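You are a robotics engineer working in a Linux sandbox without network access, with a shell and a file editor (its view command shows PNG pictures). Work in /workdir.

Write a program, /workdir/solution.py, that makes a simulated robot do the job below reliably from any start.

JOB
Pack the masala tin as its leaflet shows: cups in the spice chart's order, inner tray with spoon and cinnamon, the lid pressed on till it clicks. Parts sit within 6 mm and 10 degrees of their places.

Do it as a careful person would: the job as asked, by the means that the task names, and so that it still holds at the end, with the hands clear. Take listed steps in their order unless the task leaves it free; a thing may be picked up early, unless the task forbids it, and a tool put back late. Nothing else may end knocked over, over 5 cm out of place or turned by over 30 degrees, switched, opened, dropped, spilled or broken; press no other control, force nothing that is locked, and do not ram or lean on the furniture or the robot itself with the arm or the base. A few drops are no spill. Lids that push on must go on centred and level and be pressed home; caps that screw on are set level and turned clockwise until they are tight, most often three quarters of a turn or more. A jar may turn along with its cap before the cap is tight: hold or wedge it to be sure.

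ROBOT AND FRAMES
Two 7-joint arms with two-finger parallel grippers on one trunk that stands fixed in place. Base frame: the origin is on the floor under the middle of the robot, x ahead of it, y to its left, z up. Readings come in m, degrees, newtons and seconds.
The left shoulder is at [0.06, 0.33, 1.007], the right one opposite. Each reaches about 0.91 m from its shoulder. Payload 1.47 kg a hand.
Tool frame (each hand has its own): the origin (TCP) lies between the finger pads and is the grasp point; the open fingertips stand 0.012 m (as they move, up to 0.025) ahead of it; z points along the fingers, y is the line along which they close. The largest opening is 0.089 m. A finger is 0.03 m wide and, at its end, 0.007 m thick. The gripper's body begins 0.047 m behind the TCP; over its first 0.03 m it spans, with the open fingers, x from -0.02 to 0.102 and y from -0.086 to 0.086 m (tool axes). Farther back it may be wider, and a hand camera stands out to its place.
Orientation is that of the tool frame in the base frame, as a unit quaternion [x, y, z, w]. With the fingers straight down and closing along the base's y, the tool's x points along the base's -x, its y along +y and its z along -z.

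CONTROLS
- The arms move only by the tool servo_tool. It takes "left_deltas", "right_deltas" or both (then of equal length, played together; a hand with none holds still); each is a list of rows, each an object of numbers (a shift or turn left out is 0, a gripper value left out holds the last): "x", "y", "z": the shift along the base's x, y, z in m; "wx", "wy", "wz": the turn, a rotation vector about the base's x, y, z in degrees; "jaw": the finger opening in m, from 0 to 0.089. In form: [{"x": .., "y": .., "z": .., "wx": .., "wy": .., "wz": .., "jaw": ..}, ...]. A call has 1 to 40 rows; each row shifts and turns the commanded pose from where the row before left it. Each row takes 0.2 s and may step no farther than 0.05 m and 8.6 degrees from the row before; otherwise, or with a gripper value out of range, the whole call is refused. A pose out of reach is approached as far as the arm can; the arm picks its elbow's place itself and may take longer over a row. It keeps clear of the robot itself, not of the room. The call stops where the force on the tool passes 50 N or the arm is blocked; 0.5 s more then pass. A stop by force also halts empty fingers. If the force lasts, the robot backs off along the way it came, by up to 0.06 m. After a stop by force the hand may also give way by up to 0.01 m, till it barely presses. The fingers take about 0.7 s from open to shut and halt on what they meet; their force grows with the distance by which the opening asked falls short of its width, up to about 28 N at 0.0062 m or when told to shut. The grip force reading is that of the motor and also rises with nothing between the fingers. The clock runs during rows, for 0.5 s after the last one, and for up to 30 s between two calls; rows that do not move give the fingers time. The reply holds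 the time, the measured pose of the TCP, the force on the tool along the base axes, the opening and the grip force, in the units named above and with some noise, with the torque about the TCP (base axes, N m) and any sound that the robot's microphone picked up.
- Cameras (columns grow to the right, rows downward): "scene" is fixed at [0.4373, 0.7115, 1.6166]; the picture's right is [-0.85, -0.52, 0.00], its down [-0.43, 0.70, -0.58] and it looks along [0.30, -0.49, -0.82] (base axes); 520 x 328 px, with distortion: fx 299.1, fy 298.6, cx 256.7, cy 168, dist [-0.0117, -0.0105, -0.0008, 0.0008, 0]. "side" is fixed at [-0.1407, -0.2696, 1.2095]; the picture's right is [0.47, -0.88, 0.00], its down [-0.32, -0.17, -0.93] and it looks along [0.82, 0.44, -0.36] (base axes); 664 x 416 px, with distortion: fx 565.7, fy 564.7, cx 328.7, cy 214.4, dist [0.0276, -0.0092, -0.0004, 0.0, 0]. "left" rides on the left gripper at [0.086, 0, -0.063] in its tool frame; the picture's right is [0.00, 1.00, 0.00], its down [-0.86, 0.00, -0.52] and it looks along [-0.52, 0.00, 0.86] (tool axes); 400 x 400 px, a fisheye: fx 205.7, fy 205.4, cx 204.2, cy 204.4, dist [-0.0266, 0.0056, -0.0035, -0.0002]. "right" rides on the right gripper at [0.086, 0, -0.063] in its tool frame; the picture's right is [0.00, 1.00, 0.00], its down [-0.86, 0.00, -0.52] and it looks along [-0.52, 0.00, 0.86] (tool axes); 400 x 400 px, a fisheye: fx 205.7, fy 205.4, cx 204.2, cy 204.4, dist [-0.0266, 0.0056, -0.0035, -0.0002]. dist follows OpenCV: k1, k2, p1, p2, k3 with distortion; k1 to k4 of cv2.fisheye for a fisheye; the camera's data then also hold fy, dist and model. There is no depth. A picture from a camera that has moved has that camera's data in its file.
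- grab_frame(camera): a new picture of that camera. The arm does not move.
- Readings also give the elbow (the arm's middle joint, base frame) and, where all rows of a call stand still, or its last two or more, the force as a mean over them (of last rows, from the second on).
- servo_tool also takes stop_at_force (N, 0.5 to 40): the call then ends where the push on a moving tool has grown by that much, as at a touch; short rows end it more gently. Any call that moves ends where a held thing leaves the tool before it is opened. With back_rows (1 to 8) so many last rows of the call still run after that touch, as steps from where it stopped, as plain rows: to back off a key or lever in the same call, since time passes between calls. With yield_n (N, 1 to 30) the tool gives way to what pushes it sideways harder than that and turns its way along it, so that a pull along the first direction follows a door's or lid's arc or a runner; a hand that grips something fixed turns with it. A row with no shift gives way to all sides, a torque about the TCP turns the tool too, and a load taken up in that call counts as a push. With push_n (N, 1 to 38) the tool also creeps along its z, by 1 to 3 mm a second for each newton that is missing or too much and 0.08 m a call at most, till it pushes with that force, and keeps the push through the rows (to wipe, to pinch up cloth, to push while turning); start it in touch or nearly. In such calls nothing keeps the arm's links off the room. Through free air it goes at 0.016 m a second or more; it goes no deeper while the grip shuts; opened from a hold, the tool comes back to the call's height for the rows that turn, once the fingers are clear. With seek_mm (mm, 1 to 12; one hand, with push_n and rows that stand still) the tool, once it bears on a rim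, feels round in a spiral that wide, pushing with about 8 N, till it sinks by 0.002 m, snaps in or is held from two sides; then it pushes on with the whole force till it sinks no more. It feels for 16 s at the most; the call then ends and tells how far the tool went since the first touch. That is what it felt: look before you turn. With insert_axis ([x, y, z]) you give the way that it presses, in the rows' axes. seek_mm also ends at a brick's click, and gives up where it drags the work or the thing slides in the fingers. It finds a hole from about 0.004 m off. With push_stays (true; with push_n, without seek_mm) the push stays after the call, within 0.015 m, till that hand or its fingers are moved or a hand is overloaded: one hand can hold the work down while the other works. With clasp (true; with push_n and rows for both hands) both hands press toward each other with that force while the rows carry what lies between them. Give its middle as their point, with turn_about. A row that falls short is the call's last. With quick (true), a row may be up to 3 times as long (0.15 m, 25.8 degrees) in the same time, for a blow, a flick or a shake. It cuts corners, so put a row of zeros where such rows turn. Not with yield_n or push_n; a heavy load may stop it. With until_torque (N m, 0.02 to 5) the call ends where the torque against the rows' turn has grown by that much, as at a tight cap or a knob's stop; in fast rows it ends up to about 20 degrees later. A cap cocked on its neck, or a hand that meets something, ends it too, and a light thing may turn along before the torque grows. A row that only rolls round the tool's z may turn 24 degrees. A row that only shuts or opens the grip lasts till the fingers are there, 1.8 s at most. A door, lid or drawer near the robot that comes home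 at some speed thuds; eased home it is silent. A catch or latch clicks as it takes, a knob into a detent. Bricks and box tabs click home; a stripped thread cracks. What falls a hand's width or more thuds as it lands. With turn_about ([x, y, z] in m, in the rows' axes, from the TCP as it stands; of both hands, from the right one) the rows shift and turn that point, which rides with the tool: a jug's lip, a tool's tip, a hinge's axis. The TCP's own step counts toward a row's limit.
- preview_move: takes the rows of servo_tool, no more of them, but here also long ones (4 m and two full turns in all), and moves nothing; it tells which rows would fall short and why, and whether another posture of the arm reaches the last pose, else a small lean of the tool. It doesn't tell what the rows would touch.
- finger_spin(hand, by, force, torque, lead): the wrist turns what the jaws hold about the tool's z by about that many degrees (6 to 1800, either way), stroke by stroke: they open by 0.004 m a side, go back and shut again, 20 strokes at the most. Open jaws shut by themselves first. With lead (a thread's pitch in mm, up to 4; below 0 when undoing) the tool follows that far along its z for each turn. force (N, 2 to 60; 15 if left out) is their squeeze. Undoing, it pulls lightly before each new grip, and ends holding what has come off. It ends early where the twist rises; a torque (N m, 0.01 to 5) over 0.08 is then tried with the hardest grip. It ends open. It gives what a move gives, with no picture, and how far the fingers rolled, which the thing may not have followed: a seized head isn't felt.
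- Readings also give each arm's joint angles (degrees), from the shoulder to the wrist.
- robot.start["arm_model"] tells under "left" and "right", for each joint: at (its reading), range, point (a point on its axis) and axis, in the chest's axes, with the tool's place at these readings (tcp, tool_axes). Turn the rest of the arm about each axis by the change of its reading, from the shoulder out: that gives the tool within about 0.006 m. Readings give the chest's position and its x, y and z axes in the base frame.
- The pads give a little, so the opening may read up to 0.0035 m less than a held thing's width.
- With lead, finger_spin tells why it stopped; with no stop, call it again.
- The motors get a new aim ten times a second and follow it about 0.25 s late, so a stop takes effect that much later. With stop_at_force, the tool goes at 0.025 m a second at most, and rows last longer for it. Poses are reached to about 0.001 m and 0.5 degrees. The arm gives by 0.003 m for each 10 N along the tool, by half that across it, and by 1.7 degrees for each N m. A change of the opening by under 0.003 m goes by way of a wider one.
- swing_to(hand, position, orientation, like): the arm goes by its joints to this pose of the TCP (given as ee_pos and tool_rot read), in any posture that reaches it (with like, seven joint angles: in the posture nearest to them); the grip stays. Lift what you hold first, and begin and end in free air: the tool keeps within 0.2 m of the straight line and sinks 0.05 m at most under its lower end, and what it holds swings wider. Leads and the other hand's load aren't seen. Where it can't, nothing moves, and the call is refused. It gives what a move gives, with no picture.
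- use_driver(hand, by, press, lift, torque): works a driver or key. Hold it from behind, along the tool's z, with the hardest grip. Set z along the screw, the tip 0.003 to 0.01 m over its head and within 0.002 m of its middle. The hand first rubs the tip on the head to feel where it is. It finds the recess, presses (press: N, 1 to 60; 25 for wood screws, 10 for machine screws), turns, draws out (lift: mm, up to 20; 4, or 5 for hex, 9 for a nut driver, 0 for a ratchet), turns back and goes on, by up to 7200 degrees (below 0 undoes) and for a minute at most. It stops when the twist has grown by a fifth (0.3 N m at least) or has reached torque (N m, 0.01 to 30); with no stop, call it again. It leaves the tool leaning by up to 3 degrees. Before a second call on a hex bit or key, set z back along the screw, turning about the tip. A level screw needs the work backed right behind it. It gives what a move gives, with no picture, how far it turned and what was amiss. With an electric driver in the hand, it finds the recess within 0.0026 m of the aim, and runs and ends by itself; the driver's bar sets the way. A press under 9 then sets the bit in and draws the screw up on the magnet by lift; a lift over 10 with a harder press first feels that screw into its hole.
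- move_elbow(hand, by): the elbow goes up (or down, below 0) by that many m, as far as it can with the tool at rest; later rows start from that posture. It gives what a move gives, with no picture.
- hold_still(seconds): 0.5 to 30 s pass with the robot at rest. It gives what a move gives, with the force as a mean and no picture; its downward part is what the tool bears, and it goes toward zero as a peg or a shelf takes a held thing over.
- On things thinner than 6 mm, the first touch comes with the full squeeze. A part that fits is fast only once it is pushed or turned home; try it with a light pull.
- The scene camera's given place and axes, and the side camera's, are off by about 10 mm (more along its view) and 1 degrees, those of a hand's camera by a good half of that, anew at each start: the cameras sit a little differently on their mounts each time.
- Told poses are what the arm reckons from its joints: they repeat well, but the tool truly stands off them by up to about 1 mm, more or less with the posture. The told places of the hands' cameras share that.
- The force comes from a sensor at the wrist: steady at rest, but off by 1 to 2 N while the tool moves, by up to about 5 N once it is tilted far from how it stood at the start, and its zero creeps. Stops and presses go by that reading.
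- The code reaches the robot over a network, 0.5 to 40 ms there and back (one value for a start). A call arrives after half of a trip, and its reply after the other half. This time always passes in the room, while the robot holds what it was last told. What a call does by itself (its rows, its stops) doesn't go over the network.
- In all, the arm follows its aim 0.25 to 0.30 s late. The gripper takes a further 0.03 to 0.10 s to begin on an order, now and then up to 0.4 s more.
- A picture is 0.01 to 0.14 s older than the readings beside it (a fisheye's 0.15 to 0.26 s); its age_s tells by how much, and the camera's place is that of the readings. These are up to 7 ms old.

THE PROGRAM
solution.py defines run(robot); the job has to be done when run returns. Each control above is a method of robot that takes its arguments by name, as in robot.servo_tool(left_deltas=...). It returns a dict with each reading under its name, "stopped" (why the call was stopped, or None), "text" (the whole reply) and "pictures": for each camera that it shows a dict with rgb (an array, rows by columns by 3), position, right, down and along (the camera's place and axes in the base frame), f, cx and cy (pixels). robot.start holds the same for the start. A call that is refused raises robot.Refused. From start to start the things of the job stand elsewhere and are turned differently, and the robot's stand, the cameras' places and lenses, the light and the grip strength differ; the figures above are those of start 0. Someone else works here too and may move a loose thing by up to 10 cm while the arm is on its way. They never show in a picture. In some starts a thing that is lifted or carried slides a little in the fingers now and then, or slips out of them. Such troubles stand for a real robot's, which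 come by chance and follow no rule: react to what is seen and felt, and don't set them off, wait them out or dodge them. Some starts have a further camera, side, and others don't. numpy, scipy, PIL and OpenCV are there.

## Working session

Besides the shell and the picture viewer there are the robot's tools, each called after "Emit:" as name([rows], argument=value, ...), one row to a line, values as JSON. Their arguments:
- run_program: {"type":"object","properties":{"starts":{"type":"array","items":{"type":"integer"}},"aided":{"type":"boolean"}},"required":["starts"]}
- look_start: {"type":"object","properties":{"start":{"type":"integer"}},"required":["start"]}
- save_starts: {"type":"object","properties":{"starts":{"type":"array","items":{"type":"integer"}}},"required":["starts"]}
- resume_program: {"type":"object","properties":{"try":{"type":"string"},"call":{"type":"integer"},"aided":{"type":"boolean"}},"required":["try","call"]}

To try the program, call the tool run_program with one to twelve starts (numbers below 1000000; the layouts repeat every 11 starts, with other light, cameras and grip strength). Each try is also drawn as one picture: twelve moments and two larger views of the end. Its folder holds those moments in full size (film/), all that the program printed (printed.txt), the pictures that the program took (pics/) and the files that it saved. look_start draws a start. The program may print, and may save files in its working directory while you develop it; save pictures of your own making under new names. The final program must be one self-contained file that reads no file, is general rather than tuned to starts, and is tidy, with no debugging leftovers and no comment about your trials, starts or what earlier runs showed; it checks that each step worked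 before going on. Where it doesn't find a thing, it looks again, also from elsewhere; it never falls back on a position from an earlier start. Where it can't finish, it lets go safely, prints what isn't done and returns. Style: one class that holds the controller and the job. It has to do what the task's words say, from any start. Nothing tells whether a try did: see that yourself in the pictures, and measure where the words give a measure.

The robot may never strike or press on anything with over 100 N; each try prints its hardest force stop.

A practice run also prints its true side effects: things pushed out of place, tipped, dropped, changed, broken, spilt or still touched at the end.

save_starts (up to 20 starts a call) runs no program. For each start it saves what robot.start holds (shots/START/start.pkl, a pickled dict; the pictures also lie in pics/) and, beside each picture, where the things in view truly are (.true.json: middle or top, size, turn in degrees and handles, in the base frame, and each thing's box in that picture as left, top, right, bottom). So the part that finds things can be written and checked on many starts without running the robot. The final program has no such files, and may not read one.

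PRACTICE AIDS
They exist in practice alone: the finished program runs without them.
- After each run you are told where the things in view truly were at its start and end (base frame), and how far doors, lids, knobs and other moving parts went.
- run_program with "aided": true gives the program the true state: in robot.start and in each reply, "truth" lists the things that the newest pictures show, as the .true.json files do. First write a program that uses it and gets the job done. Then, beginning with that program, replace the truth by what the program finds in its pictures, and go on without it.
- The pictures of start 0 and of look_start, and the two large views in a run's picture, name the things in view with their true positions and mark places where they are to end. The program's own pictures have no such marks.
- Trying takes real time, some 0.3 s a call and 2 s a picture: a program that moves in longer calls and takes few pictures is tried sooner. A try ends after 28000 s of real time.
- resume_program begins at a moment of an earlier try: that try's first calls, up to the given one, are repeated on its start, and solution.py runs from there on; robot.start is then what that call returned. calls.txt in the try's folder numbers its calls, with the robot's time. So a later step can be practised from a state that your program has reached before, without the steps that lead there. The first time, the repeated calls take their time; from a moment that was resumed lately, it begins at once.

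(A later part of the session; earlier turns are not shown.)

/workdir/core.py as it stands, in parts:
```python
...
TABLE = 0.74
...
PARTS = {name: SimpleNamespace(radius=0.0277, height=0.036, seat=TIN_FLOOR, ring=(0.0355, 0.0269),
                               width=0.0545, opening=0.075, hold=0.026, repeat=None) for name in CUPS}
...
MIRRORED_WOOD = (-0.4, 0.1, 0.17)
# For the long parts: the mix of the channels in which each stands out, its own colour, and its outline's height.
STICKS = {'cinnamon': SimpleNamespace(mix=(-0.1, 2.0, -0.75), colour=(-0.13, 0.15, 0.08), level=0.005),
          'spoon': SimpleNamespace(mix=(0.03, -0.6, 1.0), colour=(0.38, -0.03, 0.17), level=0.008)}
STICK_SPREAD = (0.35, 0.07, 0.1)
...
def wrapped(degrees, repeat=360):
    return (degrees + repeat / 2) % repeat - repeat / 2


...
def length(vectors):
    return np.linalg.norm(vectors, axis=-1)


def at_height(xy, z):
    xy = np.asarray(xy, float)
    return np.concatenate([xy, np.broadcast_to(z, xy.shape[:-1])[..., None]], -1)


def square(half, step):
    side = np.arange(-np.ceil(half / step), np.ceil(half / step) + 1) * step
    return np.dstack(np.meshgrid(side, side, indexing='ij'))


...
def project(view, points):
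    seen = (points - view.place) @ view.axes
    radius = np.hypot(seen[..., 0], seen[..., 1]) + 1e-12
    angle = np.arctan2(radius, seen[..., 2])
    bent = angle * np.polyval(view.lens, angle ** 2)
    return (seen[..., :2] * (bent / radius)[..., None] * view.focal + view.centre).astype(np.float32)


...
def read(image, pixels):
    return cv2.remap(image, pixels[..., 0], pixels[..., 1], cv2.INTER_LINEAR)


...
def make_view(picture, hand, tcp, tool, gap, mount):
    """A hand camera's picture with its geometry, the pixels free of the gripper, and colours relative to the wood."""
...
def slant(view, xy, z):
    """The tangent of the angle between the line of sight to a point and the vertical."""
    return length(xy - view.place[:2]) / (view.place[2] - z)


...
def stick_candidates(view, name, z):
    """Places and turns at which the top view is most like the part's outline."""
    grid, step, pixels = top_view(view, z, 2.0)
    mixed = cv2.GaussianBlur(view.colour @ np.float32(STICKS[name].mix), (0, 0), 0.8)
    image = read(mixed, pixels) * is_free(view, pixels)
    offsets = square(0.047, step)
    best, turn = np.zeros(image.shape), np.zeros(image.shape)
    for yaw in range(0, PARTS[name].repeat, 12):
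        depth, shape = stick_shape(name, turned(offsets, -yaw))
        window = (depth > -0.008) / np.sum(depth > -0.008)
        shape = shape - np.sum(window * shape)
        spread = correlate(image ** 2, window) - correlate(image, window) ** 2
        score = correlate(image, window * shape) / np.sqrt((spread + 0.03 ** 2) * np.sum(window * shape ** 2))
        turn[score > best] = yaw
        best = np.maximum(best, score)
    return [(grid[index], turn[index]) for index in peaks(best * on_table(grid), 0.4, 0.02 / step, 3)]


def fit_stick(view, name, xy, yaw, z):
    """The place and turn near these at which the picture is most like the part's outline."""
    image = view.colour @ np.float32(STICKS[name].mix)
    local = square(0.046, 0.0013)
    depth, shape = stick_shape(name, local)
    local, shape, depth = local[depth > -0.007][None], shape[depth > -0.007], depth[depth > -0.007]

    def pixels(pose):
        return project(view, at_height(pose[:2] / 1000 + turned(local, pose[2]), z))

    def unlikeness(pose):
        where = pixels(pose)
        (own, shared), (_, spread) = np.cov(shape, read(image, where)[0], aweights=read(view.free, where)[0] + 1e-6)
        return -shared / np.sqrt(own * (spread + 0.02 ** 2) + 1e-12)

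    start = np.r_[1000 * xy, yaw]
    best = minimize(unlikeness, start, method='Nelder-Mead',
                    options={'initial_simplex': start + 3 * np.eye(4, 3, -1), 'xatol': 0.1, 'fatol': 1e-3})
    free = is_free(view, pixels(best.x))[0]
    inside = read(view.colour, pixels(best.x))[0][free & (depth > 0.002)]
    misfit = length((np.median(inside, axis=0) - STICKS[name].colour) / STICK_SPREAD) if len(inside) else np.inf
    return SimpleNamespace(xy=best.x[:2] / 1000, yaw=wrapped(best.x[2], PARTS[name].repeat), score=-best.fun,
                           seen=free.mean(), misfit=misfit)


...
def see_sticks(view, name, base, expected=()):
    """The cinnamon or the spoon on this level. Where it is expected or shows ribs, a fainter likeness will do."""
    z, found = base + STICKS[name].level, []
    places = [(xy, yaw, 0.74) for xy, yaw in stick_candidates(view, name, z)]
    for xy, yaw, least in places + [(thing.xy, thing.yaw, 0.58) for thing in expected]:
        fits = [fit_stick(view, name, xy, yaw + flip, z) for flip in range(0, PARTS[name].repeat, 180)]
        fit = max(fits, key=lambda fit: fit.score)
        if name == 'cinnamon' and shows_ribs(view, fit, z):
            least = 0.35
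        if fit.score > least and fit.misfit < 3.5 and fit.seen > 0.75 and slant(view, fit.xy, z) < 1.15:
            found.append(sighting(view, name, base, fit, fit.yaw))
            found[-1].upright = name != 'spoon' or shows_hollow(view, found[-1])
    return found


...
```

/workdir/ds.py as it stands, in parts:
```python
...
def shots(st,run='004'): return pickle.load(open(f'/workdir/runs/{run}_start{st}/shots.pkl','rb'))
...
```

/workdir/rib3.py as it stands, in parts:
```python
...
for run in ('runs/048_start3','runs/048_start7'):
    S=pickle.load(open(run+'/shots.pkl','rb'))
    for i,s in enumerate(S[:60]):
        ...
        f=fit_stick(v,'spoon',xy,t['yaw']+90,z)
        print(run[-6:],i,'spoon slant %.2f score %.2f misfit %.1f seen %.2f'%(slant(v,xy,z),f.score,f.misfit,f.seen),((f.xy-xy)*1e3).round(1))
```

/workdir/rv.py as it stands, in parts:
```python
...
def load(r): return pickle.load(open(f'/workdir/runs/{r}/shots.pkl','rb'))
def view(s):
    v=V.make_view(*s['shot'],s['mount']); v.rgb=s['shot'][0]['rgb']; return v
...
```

Emit:
run_program(starts=[3,9,14], aided=true)

```text
start 3: the program ran to its end; ended at 556 s after 254 calls; force stops 0; side effects: none; picture: runs/050_start3/film.png
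truly, at the start (base frame, m): masala tin middle [0.747, 0.14, 0.771], turned -101.0 degrees; salt cup middle [0.585, -0.143, 0.758], turned -104.0 degrees; turmeric cup middle [0.595, 0.422, 0.758], turned -109.0 degrees; mustard seed cup middle [0.579, 0.222, 0.758], turned -99.0 degrees; chilli powder cup middle [0.614, -0.034, 0.758], turned -91.0 degrees; cardamom cup middle [0.576, 0.519, 0.758], turned -90.0 degrees; clove cup middle [0.614, -0.267, 0.758], turned -58.0 degrees; coriander seed cup middle [0.813, 0.497, 0.758], turned -103.0 degrees; inner tray middle [0.768, 0.353, 0.749], turned -93.0 degrees; spice spoon middle [0.747, -0.223, 0.745], turned -82.0 degrees; cinnamon stick middle [0.723, -0.324, 0.746], turned -84.0 degrees; masala tin lid middle [0.785, -0.088, 0.759], turned -90.0 degrees
truly, at the end (base frame, m): masala tin middle [0.747, 0.14, 0.771], turned -101.0 degrees; salt cup middle [0.585, -0.143, 0.758], turned -104.0 degrees; turmeric cup middle [0.595, 0.422, 0.758], turned -109.0 degrees; mustard seed cup middle [0.579, 0.222, 0.758], turned -99.0 degrees; chilli powder cup middle [0.614, -0.034, 0.758], turned -91.0 degrees; cardamom cup middle [0.576, 0.519, 0.758], turned -90.0 degrees; clove cup middle [0.614, -0.267, 0.758], turned -58.0 degrees; coriander seed cup middle [0.813, 0.497, 0.758], turned -103.0 degrees; inner tray middle [0.768, 0.353, 0.749], turned -93.0 degrees; spice spoon middle [0.708, -0.412, 0.745], turned -128.0 degrees; cinnamon stick middle [0.698, -0.413, 0.756], turned -76.0 degrees; masala tin lid middle [0.785, -0.088, 0.759], turned -90.0 degrees; masala leaflet middle [0.991, 0.35, 0.873], turned -88.0 degrees

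start 9: the program ran to its end; ended at 498 s after 226 calls; force stops 0; side effects: none; picture: runs/050_start9/film.png
truly, at the start (base frame, m): masala tin middle [0.732, 0.152, 0.771], turned -80.0 degrees; salt cup middle [0.592, -0.129, 0.758], turned -96.0 degrees; turmeric cup middle [0.588, 0.424, 0.758], turned -111.0 degrees; mustard seed cup middle [0.578, 0.282, 0.758], turned -96.0 degrees; chilli powder cup middle [0.573, -0.011, 0.758], turned -74.0 degrees; cardamom cup middle [0.579, 0.548, 0.758], turned -123.0 degrees; clove cup middle [0.621, -0.241, 0.758], turned -94.0 degrees; coriander seed cup middle [0.685, 0.52, 0.758], turned -72.0 degrees; inner tray middle [0.733, 0.359, 0.749], turned -90.0 degrees; spice spoon middle [0.752, -0.228, 0.745], turned -79.0 degrees; cinnamon stick middle [0.721, -0.296, 0.746], turned -85.0 degrees; masala tin lid middle [0.783, -0.085, 0.759], turned -96.0 degrees
truly, at the end (base frame, m): masala tin middle [0.732, 0.152, 0.771], turned -80.0 degrees; salt cup middle [0.592, -0.129, 0.758], turned -96.0 degrees; turmeric cup middle [0.588, 0.424, 0.758], turned -111.0 degrees; mustard seed cup middle [0.578, 0.282, 0.758], turned -96.0 degrees; chilli powder cup middle [0.573, -0.011, 0.758], turned -74.0 degrees; cardamom cup middle [0.579, 0.548, 0.758], turned -123.0 degrees; clove cup middle [0.621, -0.241, 0.758], turned -94.0 degrees; coriander seed cup middle [0.685, 0.52, 0.758], turned -72.0 degrees; inner tray middle [0.733, 0.359, 0.749], turned -90.0 degrees; spice spoon middle [0.674, -0.417, 0.745], turned -100.0 degrees; cinnamon stick middle [0.584, 0.099, 0.746], turned -91.0 degrees; masala tin lid middle [0.783, -0.085, 0.759], turned -96.0 degrees

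start 14: the program ran to its end; ended at 543 s after 241 calls; force stops 0; side effects: none; picture: runs/050_start14/film.png
truly, at the start (base frame, m): masala tin middle [0.747, 0.14, 0.771], turned -101.0 degrees; salt cup middle [0.585, -0.143, 0.758], turned -104.0 degrees; turmeric cup middle [0.595, 0.422, 0.758], turned -109.0 degrees; mustard seed cup middle [0.579, 0.222, 0.758], turned -99.0 degrees; chilli powder cup middle [0.614, -0.034, 0.758], turned -91.0 degrees; cardamom cup middle [0.576, 0.519, 0.758], turned -90.0 degrees; clove cup middle [0.614, -0.267, 0.758], turned -58.0 degrees; coriander seed cup middle [0.813, 0.497, 0.758], turned -103.0 degrees; inner tray middle [0.768, 0.353, 0.749], turned -93.0 degrees; spice spoon middle [0.747, -0.223, 0.745], turned -82.0 degrees; cinnamon stick middle [0.723, -0.324, 0.746], turned -84.0 degrees; masala tin lid middle [0.785, -0.088, 0.759], turned -90.0 degrees
truly, at the end (base frame, m): masala tin middle [0.747, 0.14, 0.771], turned -101.0 degrees; salt cup middle [0.585, -0.143, 0.758], turned -104.0 degrees; turmeric cup middle [0.595, 0.422, 0.758], turned -109.0 degrees; mustard seed cup middle [0.579, 0.222, 0.758], turned -99.0 degrees; chilli powder cup middle [0.614, -0.034, 0.758], turned -91.0 degrees; cardamom cup middle [0.576, 0.519, 0.758], turned -90.0 degrees; clove cup middle [0.614, -0.267, 0.758], turned -58.0 degrees; coriander seed cup middle [0.813, 0.497, 0.758], turned -103.0 degrees; inner tray middle [0.768, 0.353, 0.749], turned -93.0 degrees; spice spoon middle [0.707, -0.403, 0.745], turned -102.0 degrees; cinnamon stick middle [0.578, 0.061, 0.746], turned -90.0 degrees; masala tin lid middle [0.785, -0.088, 0.759], turned -90.0 degrees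; masala leaflet middle [0.991, 0.35, 0.873], turned -88.0 degrees
```

```bash
cd /workdir && cat core.py job.py > solution.py; for s in 3 9 14; do echo == $s; grep -v -e '~moved' -e 'F was asked' -e SEARCH -e ' roll .$' -e PUTDOWN -e SURVEY runs/050_start$s/log.txt | cut -c1-170 | sed 's/np.float64//'; done
```

```text
== 3
[21 t35] PICK cinnamon right yaw 6 tilt 0 room 38  [0.723, -0.326]
[35 t82] plan (6, 0, (-18.343118921058874)) seen [0.7346, -0.4038] -18.343118921058874 true [0.735, -0.401, 0.746] -19.0
[35 t82] PICK cinnamon right yaw -18 tilt 6 room 91  [0.735, -0.404]
[49 t117] PICK cinnamon right yaw 0 tilt 0 room 12  [0.581, 0.06]
[63 t153] plan (12, 0, (-9.846985750657495)) seen [0.7051, -0.4041] -9.846985750657495 true [0.703, -0.401, 0.746] -10.0
[63 t153] PICK cinnamon right yaw -10 tilt 12 room 66  [0.705, -0.404]
[77 t187] PICK spoon right yaw 9 tilt 0 room 10  [0.748, -0.224]
[129 t294] !! the spoon is nowhere to be seen
[129 t294] PICK cinnamon right yaw 1 tilt 0 room 12  [0.581, 0.061]
[144 t330] plan (0, 4, (5.23141863529014)) seen [0.6087, -0.4048] 5.231418635290154 true [0.61, -0.403, 0.746] 5.0
[144 t330] PICK cinnamon right yaw 5 tilt 0 room 40  [0.609, -0.405]
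[157 t363] PICK cinnamon right yaw 0 tilt 0 room 12  [0.582, 0.061]
[209 t460] !! the cinnamon is nowhere to be seen
[249 t550] !! the spoon is nowhere to be seen
[250 t556] END cpu 110
== 9
[21 t35] PICK cinnamon right yaw 5 tilt 0 room 17  [0.723, -0.297]
[34 t80] plan (0, 4, (-1.8215239130286136)) seen [0.6499, -0.403] -1.8215239130285994 true [0.647, -0.401, 0.746] -2.0
[34 t80] PICK cinnamon right yaw -2 tilt 0 room 65  [0.65, -0.403]
[40 t92] !! the fingers missed the cinnamon
[43 t95] PICK cinnamon right yaw -0 tilt 0 room 39  [0.698, -0.351]
[56 t122] plan (0, 4, (17.618686984553847)) seen [0.6103, -0.4041] 17.618686984553847 true [0.609, -0.403, 0.746] 17.0
[56 t122] PICK cinnamon right yaw 18 tilt 0 room 65  [0.61, -0.404]
[70 t157] PICK spoon right yaw 12 tilt 0 room 10  [0.754, -0.228]
[123 t260] !! the spoon is nowhere to be seen
[123 t260] PICK cinnamon right yaw -0 tilt 0 room 12  [0.579, 0.1]
[139 t299] plan (0, 4, (-2.152900237168012)) seen [0.7348, -0.4127] -2.152900237167998 true [0.732, -0.408, 0.753] -5.0
[139 t299] PICK cinnamon right yaw -2 tilt 0 room 113  [0.735, -0.413]
[152 t332] PICK cinnamon right yaw -1 tilt 0 room 12  [0.576, 0.101]
[166 t367] plan (28, 4, (-7.545561863452406)) seen [0.6818, -0.4299] -7.545561863452406 true [0.684, -0.422, 0.757] -7.0
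[166 t367] PICK cinnamon right yaw -8 tilt 28 room 86  [0.682, -0.43]
[220 t492] !! the spoon is nowhere to be seen
[221 t498] END cpu 93
== 14
[24 t39] PICK cinnamon right yaw 7 tilt 0 room 38  [0.724, -0.326]
[37 t83] plan (0, 8, (25.337122438811917)) seen [0.5787, -0.4169] 25.337122438811917 true [0.578, -0.415, 0.746] 25.0
[37 t83] PICK cinnamon right yaw 25 tilt 0 room 42  [0.579, -0.417]
[53 t121] PICK cinnamon right yaw 0 tilt 0 room 12  [0.578, 0.062]
[68 t158] plan (30, 0, (-6.311950743718967)) seen [0.7483, -0.4093] -6.311950743718953 true [0.746, -0.407, 0.746] -6.0
[68 t158] PICK cinnamon right yaw -6 tilt 30 room 70  [0.748, -0.409]
[85 t197] PICK spoon right yaw 9 tilt 0 room 10  [0.749, -0.224]
[137 t305] !! the spoon is nowhere to be seen
[137 t305] PICK cinnamon right yaw 0 tilt 0 room 12  [0.581, 0.063]
[152 t341] plan (0, 4, (3.501290713914557)) seen [0.6071, -0.4043] 3.5012907139145426 true [0.604, -0.402, 0.746] 3.0
[152 t341] PICK cinnamon right yaw 4 tilt 0 room 39  [0.607, -0.404]
[165 t375] PICK cinnamon right yaw 0 tilt 0 room 12  [0.58, 0.062]
[180 t410] plan (0, 4, (3.7145282792068883)) seen [0.5806, -0.4124] 3.714528279206874 true [0.58, -0.411, 0.746] 2.0
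[180 t410] PICK cinnamon right yaw 4 tilt 0 room 50  [0.581, -0.412]
[236 t537] !! the spoon is nowhere to be seen
[237 t543] END cpu 95
```

```bash
cd /workdir && cat > t3.py <<'EOF'
import sys,pickle
exec(open('core.py').read())
rows=[]
for run in ('runs/050_start3','runs/050_start9','runs/050_start14'):
    S=pickle.load(open(run+'/shots.pkl','rb')); n=0
    for i,s in enumerate(S):
        t=s['T'].get('spoon')
        if not t or t['centre'][1]>-0.39 or s['held'] or n>2: continue
        v=make_view(*s['shot'],s['mount']); xy=np.array(t['centre'][:2]); z=TABLE+0.008
        if slant(v,xy,z)>0.8: continue
        f=fit_stick(v,'spoon',xy,t['yaw']+90,z); n+=1
        c=[(round(1e3*length(a-xy)),int(b)) for a,b in stick_candidates(v,'spoon',z)]
        print(run[-6:],i,'spoon slant %.2f score %.2f misfit %.1f seen %.2f'%(slant(v,xy,z),f.score,f.misfit,f.seen),((f.xy-xy)*1e3).round(1),c)
        px=project(v,at_height(xy+square(0.06,0.0006)[::-1,::-1],z))
        rgb=read(np.asarray(s['shot'][0]['rgb']),px); c=read(v.colour,px)
        g=lambda a,k:np.repeat(np.clip(128+k*(a-np.median(a)),0,255)[...,None],3,-1).astype(np.uint8)
        rows.append(np.vstack([np.clip(rgb*1.5,0,255).astype(np.uint8),g(c[...,0],150),g(c[...,1],600),g(c[...,2],600),g(c@np.float32(STICKS['spoon'].mix),400)]))
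cv2.imwrite('v/a.png',np.hstack(rows)[...,::-1])
EOF
python t3.py
```

```text
start3 18 spoon slant 0.48 score 0.50 misfit 1.3 seen 1.00 [ 0.9 -1.7] [(5, 312), (393, 348), (370, 120)]
start3 19 spoon slant 0.47 score 0.58 misfit 1.2 seen 1.00 [-0.4 -2. ] [(3, 324), (382, 216), (391, 324)]
start3 20 spoon slant 0.57 score 0.56 misfit 1.4 seen 1.00 [ 0.4 -1.8] [(5, 312), (390, 348), (366, 120)]
start9 18 spoon slant 0.44 score 0.72 misfit 1.1 seen 1.00 [ 3.8 -2.1] [(4, 348), (292, 240), (269, 48)]
start9 19 spoon slant 0.44 score 0.69 misfit 1.1 seen 1.00 [ 5.1 -2.1] [(4, 348), (407, 0), (275, 24)]
start9 20 spoon slant 0.53 score 0.63 misfit 1.2 seen 1.00 [ 4.8 -3.6] [(4, 348), (277, 24), (288, 228)]
tart14 18 spoon slant 0.45 score 0.69 misfit 1.3 seen 1.00 [ 2.3 -2.5] [(3, 348), (277, 12), (378, 240)]
tart14 19 spoon slant 0.46 score 0.67 misfit 1.1 seen 1.00 [ 1.5 -1. ] [(2, 348), (377, 228), (379, 336)]
tart14 20 spoon slant 0.56 score 0.67 misfit 1.2 seen 1.00 [ 3.1 -2.5] [(3, 348), (272, 24), (280, 228)]
```

View /workdir/v/a.png

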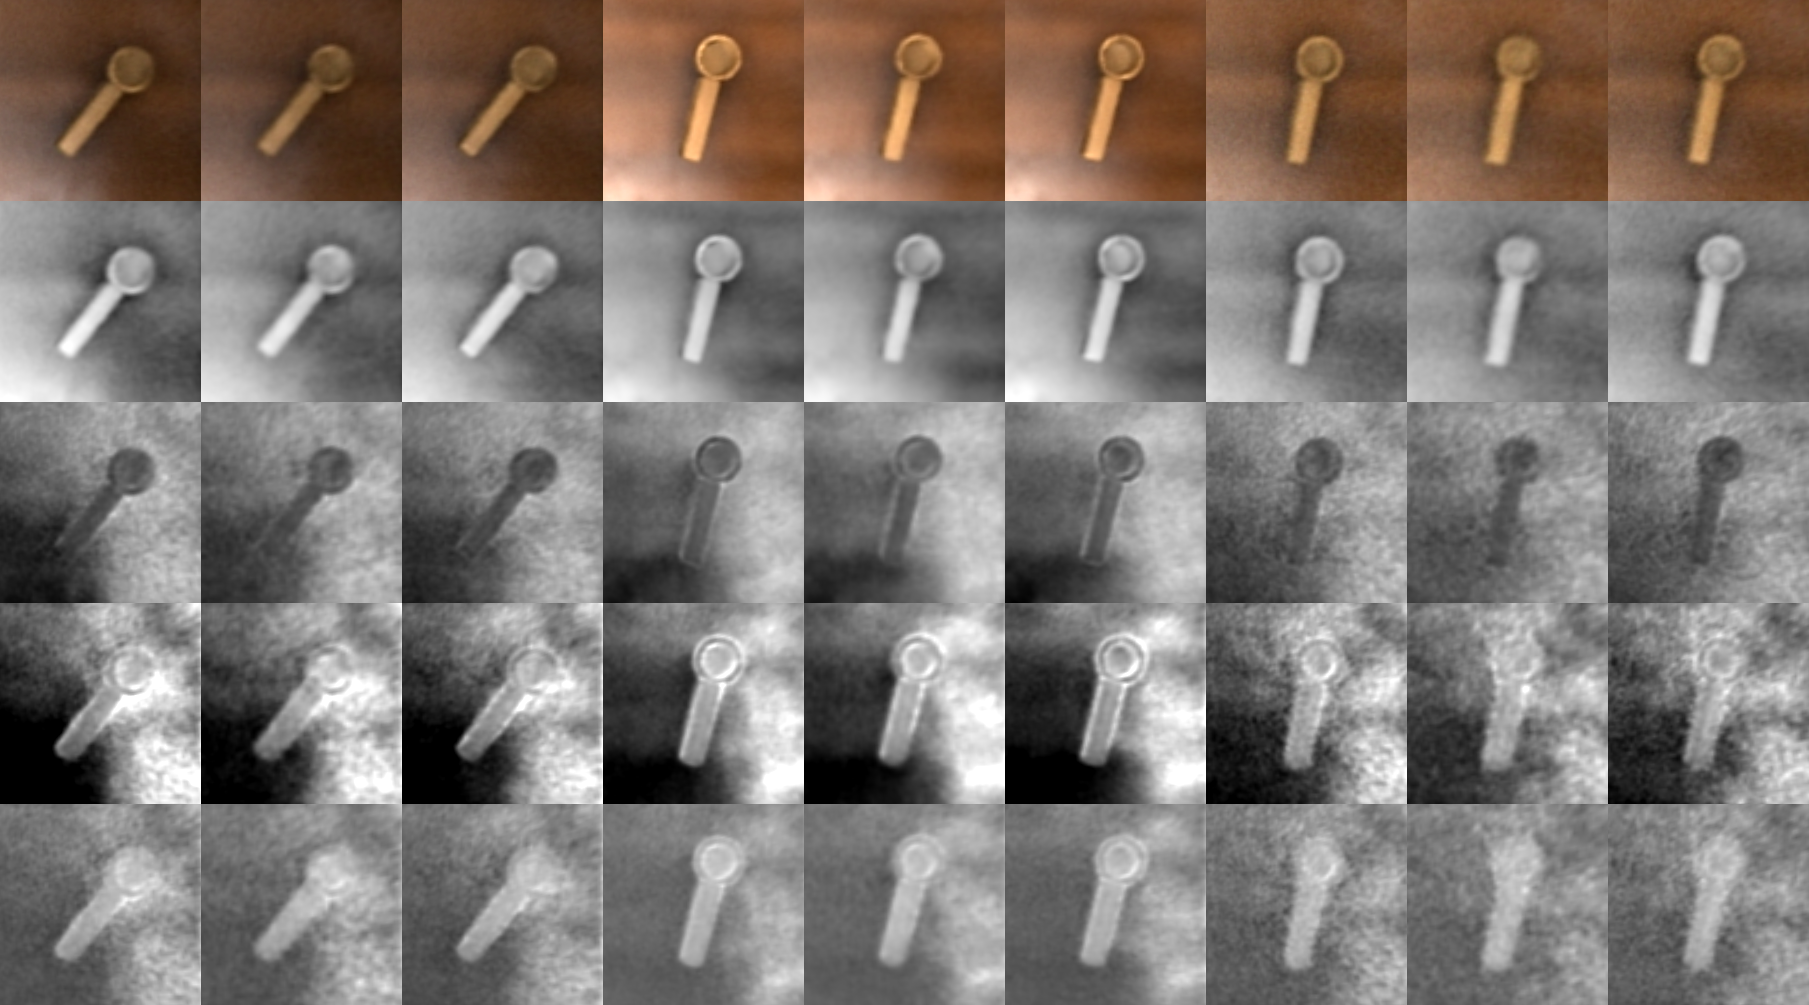

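```bash
cd /workdir && cat > spm.py <<'EOF'
import sys,pickle,glob,time
exec(open('core.py').read())
cv2.setNumThreads(1)
MIX=[(0.03,-0.6,1.0),(0.25,-0.3,1.0),(0.5,0.0,1.0),(1.0,0.5,1.0)]
out=[]; part=int(sys.argv[1])
for f in sorted(glob.glob('runs/*/shots.pkl'))[part::2]:
    S=pickle.load(open(f,'rb'))
    if not S or not isinstance(S[0],dict) or 'mount' not in S[0] or not S[-1].get('T'): continue
    m={s['shot'][1]:s['mount'] for s in S}
    for i,s in enumerate(S):
        t=s['T'].get('spoon'); wall='048' in f or '050' in f
        if not t or s['held'] or (i>9 and i%4 and not wall) or (i>32 and wall) or (i<5 and (i+len(f))%2): continue
        v=make_view(*s['shot'],m[s['shot'][1]]); z=TABLE+0.008; xy=np.array(t['centre'][:2])
        STICKS['spoon'].mix=MIX[0]
        for a,b in stick_candidates(v,'spoon',z):
            if slant(v,a,z)>1.2: continue
            r=[]
            for mix in MIX:
                STICKS['spoon'].mix=mix
                g=max((fit_stick(v,'spoon',a,b+fl,z) for fl in (0,180)),key=lambda g:g.score)
                r.append((length(g.xy-xy),abs(wrapped(g.yaw-t['yaw']-90)),g.score,g.misfit,g.seen,slant(v,g.xy,z),*g.xy))
            out.append(dict(f=f,i=i,tz=t['centre'][2],tilt=t['tilt'],r=np.array(r)))
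    pickle.dump(out,open('spm%d.pkl'%part,'wb'))
print(len(out))
EOF
(timeout 570 python spm.py 0 & timeout 570 python spm.py 1; wait)
cat > spm2.py <<'EOF'
import pickle,numpy as np
D=pickle.load(open('spm0.pkl','rb'))+pickle.load(open('spm1.pkl','rb')); print(len(D),D[-1]['f'])
for k in range(4):
    G=[d for d in D if d['r'][k,3]<3.5 and d['r'][k,4]>0.75 and d['r'][k,5]<1.15]
    T=[d for d in G if d['r'][k,0]<0.012 and d['tz']<0.75 and d['tilt']<5]; F=[d for d in G if d['r'][k,0]>0.07]
    W=[d for d in T if d['r'][k,7]<-0.38]
    P=lambda G,c,q:np.percentile([d['r'][k,c] for d in G],q).round(3 if c==0 else 2)
    print(k,len(T),'true',P(T,2,[0,5,25,50]),'wall',P(W,2,[0,25,50]),'err',P(T,0,[50,95]),'yaw',P(T,1,[50,95,100]),'false',len(F),P(F,2,[50,95,99,100]),sum(d['r'][k,2]>0.74 for d in F))
EOF
python spm2.py
```

```text
1158
1286
2444 runs/050_start9/shots.pkl
0 381 true [0.5  0.64 0.77 0.83] wall [0.5  0.63 0.7 ] err [0.002 0.005] yaw [  1.29   5.8  171.52] false 705 [0.52 0.6  0.64 0.66] 0
1 372 true [0.67 0.76 0.84 0.87] wall [0.67 0.8  0.83] err [0.002 0.004] yaw [  0.95   2.88 175.25] false 744 [0.43 0.55 0.61 0.65] 0
2 371 true [0.59 0.79 0.84 0.88] wall [0.73 0.79 0.85] err [0.002 0.004] yaw [0.88 2.71 4.27] false 824 [0.37 0.52 0.6  0.71] 0
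3 372 true [0.49 0.74 0.83 0.87] wall [0.61 0.74 0.84] err [0.002 0.004] yaw [  0.83   2.76 178.35] false 811 [0.35 0.54 0.65 0.75] 1
```

```bash
cd /workdir && python - <<'EOF'
s=open('core.py').read()
def rep(a,b):
    global s
    assert s.count(a)==1,a; s=s.replace(a,b)
rep('''# For the long parts: the mix of the channels in which each stands out, its own colour, and its outline's height.
STICKS = {'cinnamon': SimpleNamespace(mix=(-0.1, 2.0, -0.75), colour=(-0.13, 0.15, 0.08), level=0.005),
          'spoon': SimpleNamespace(mix=(0.03, -0.6, 1.0), colour=(0.38, -0.03, 0.17), level=0.008)}''',
'''# For the long parts: mixes of the channels in which each stands out, its own colour, and its outline's height.
STICKS = {'cinnamon': SimpleNamespace(mixes=[(-0.1, 2.0, -0.75)], colour=(-0.13, 0.15, 0.08), level=0.005),
          'spoon': SimpleNamespace(mixes=[(0.03, -0.6, 1.0), (0.4, -0.1, 1.0)], colour=(0.38, -0.03, 0.17), level=0.008)}''')
rep("np.float32(STICKS[name].mix), (0, 0), 0.8)","np.float32(STICKS[name].mixes[0]), (0, 0), 0.8)")
rep('''def fit_stick(view, name, xy, yaw, z):
    """The place and turn near these at which the picture is most like the part's outline."""
    image = view.colour @ np.float32(STICKS[name].mix)''','''def fit_stick(view, name, mix, xy, yaw, z):
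    """The place and turn near these at which this mix of the picture's channels is most like the part's outline."""
    image = view.colour @ np.float32(mix)''')
rep('''        fits = [fit_stick(view, name, xy, yaw + flip, z) for flip in range(0, PARTS[name].repeat, 180)]
''','''        fits = [fit_stick(view, name, mix, xy, yaw + flip, z)
                for mix in STICKS[name].mixes for flip in range(0, PARTS[name].repeat, 180)]
''')
open('core.py','w').write(s)
EOF
awk 'length>120{print FILENAME": "FNR": "length}' core.py job.py; grep -n "def sighting" -A8 core.py
```

```text
core.py: 77: 121
372:def sighting(view, name, base, fit, yaw=0.0, lean=LEVEL):
373-    """A thing as one picture shows it; its rank is higher for a clear, whole and steep sight."""
374-    return SimpleNamespace(name=name, xy=fit.xy, base=base, yaw=yaw, lean=lean, upright=True, lost=False, fit=fit,
375-                           view=view, rank=fit.score * np.sqrt(fit.seen) - 0.15 * slant(view, fit.xy, base))
376-
377-
378-def fit_cup(view, name, xy, base, reach):
379-    """A cup's top. Among steel a spice's own border is clearer than the rim, and on the wood the salt's may be."""
380-    height, radius = PARTS[name].ring
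```

```bash
cd /workdir && python - <<'EOF'
s=open('core.py').read()
s=s.replace('''STICKS = {'cinnamon': SimpleNamespace(mixes=[(-0.1, 2.0, -0.75)], colour=(-0.13, 0.15, 0.08), level=0.005),
          'spoon': SimpleNamespace(mixes=[(0.03, -0.6, 1.0), (0.4, -0.1, 1.0)], colour=(0.38, -0.03, 0.17), level=0.008)}''','''STICKS = {
    'cinnamon': SimpleNamespace(mixes=[(-0.1, 2.0, -0.75)], colour=(-0.13, 0.15, 0.08), level=0.005),
    'spoon': SimpleNamespace(mixes=[(0.03, -0.6, 1.0), (0.4, -0.1, 1.0)], colour=(0.38, -0.03, 0.17), level=0.008)}''')
open('core.py','w').write(s)
EOF
cat > spn.py <<'EOF'
import sys,pickle,glob,time
import cv2; cv2.setNumThreads(1)
A={};B={}; exec(open('core_v8.py').read(),A); exec(open('core.py').read(),B); np=A['np']
out=[]; part=int(sys.argv[1])
for f in sorted(glob.glob('runs/*/shots.pkl'))[part::2]:
    S=pickle.load(open(f,'rb'))
    if not S or not isinstance(S[0],dict) or 'mount' not in S[0] or not S[-1].get('T'): continue
    m={s['shot'][1]:s['mount'] for s in S}
    for i,s in enumerate(S):
        t=s['T'].get('spoon')
        if not t or s['held']: continue
        xy=np.array(t['centre'][:2]); v=B['make_view'](*s['shot'],m[s['shot'][1]])
        base=0.74 if t['centre'][2]<0.75 else 0.783 if 0.785<t['centre'][2]<0.791 else None
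        if not base or B['slant'](v,xy,base)>0.65 or (base==0.74 and t['tilt']<5 and i%3): continue
        if base>0.75 and s['T'].get('lid',{'centre':[0,0,0]})['centre'][2]>0.8: continue
        r=[]
        for M in (A,B):
            g=M['see'](v,'spoon',base,[M['SimpleNamespace'](xy=xy+0.002,yaw=t['yaw']+92)]*(base>0.75))
            r.append((np.hypot(*(g.xy-xy)),abs(M['wrapped'](g.yaw-t['yaw']-90)),g.upright,g.fit.score) if g else (np.nan,)*4)
        out.append(dict(f=f,i=i,base=base,tilt=t['tilt'],r=np.array(r,float)))
    pickle.dump(out,open('spn%d.pkl'%part,'wb'))
EOF
(timeout 570 python spn.py 0 & timeout 570 python spn.py 1; wait)
python - <<'EOF'
import pickle,numpy as np
D=pickle.load(open('spn0.pkl','rb'))+pickle.load(open('spn1.pkl','rb'))
for nm,G in (('table',[d for d in D if d['base']<0.75 and d['tilt']<5]),('over',[d for d in D if d['base']<0.75 and d['tilt']>150]),('tray',[d for d in D if d['base']>0.75 and d['tilt']<5]),('trayover',[d for d in D if d['base']>0.75 and d['tilt']>150])):
    if not G: continue
    R=np.array([d['r'] for d in G])
    for k in (0,1):
        r=R[:,k]; ok=np.isfinite(r[:,0]); r=r[ok]
        print(nm,'old new'.split()[k],len(G),'seen',ok.sum(),'err',(np.percentile(r[:,0],[50,95,100])*1e3).round(1),'yaw',np.percentile(r[:,1],[50,95,100]).round(1),'upright',r[:,2].sum())
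EOF
```

```text
table old 188 seen 161 err [1.5 3.2 7.6] yaw [0.8 2.3 3.4] upright 161.0
table new 188 seen 176 err [1.6 3.1 8.1] yaw [0.6 1.8 2.4] upright 176.0
over old 5 seen 5 err [0.8 1.8 1.9] yaw [179.6 179.8 179.8] upright 0.0
over new 5 seen 5 err [1.1 1.7 1.8] yaw [179.8 179.8 179.8] upright 0.0
tray old 82 seen 82 err [1.3 2.7 3.5] yaw [1.3 2.2 2.7] upright 80.0
tray new 82 seen 82 err [1.3 3.2 3.6] yaw [1.2 1.9 2.2] upright 80.0
```

```bash
cd /workdir && cp core.py core_v9.py && cp job.py job_v9.py && cat core.py job.py > solution.py && cp solution.py cand_051.py && awk 'length>120' solution.py; python -m pyflakes solution.py 2>&1 | head; python -c "exec(open('solution.py').read())"; wc -l solution.py
```

```text
python3.13: No module named pyflakes
1292 solution.py
```

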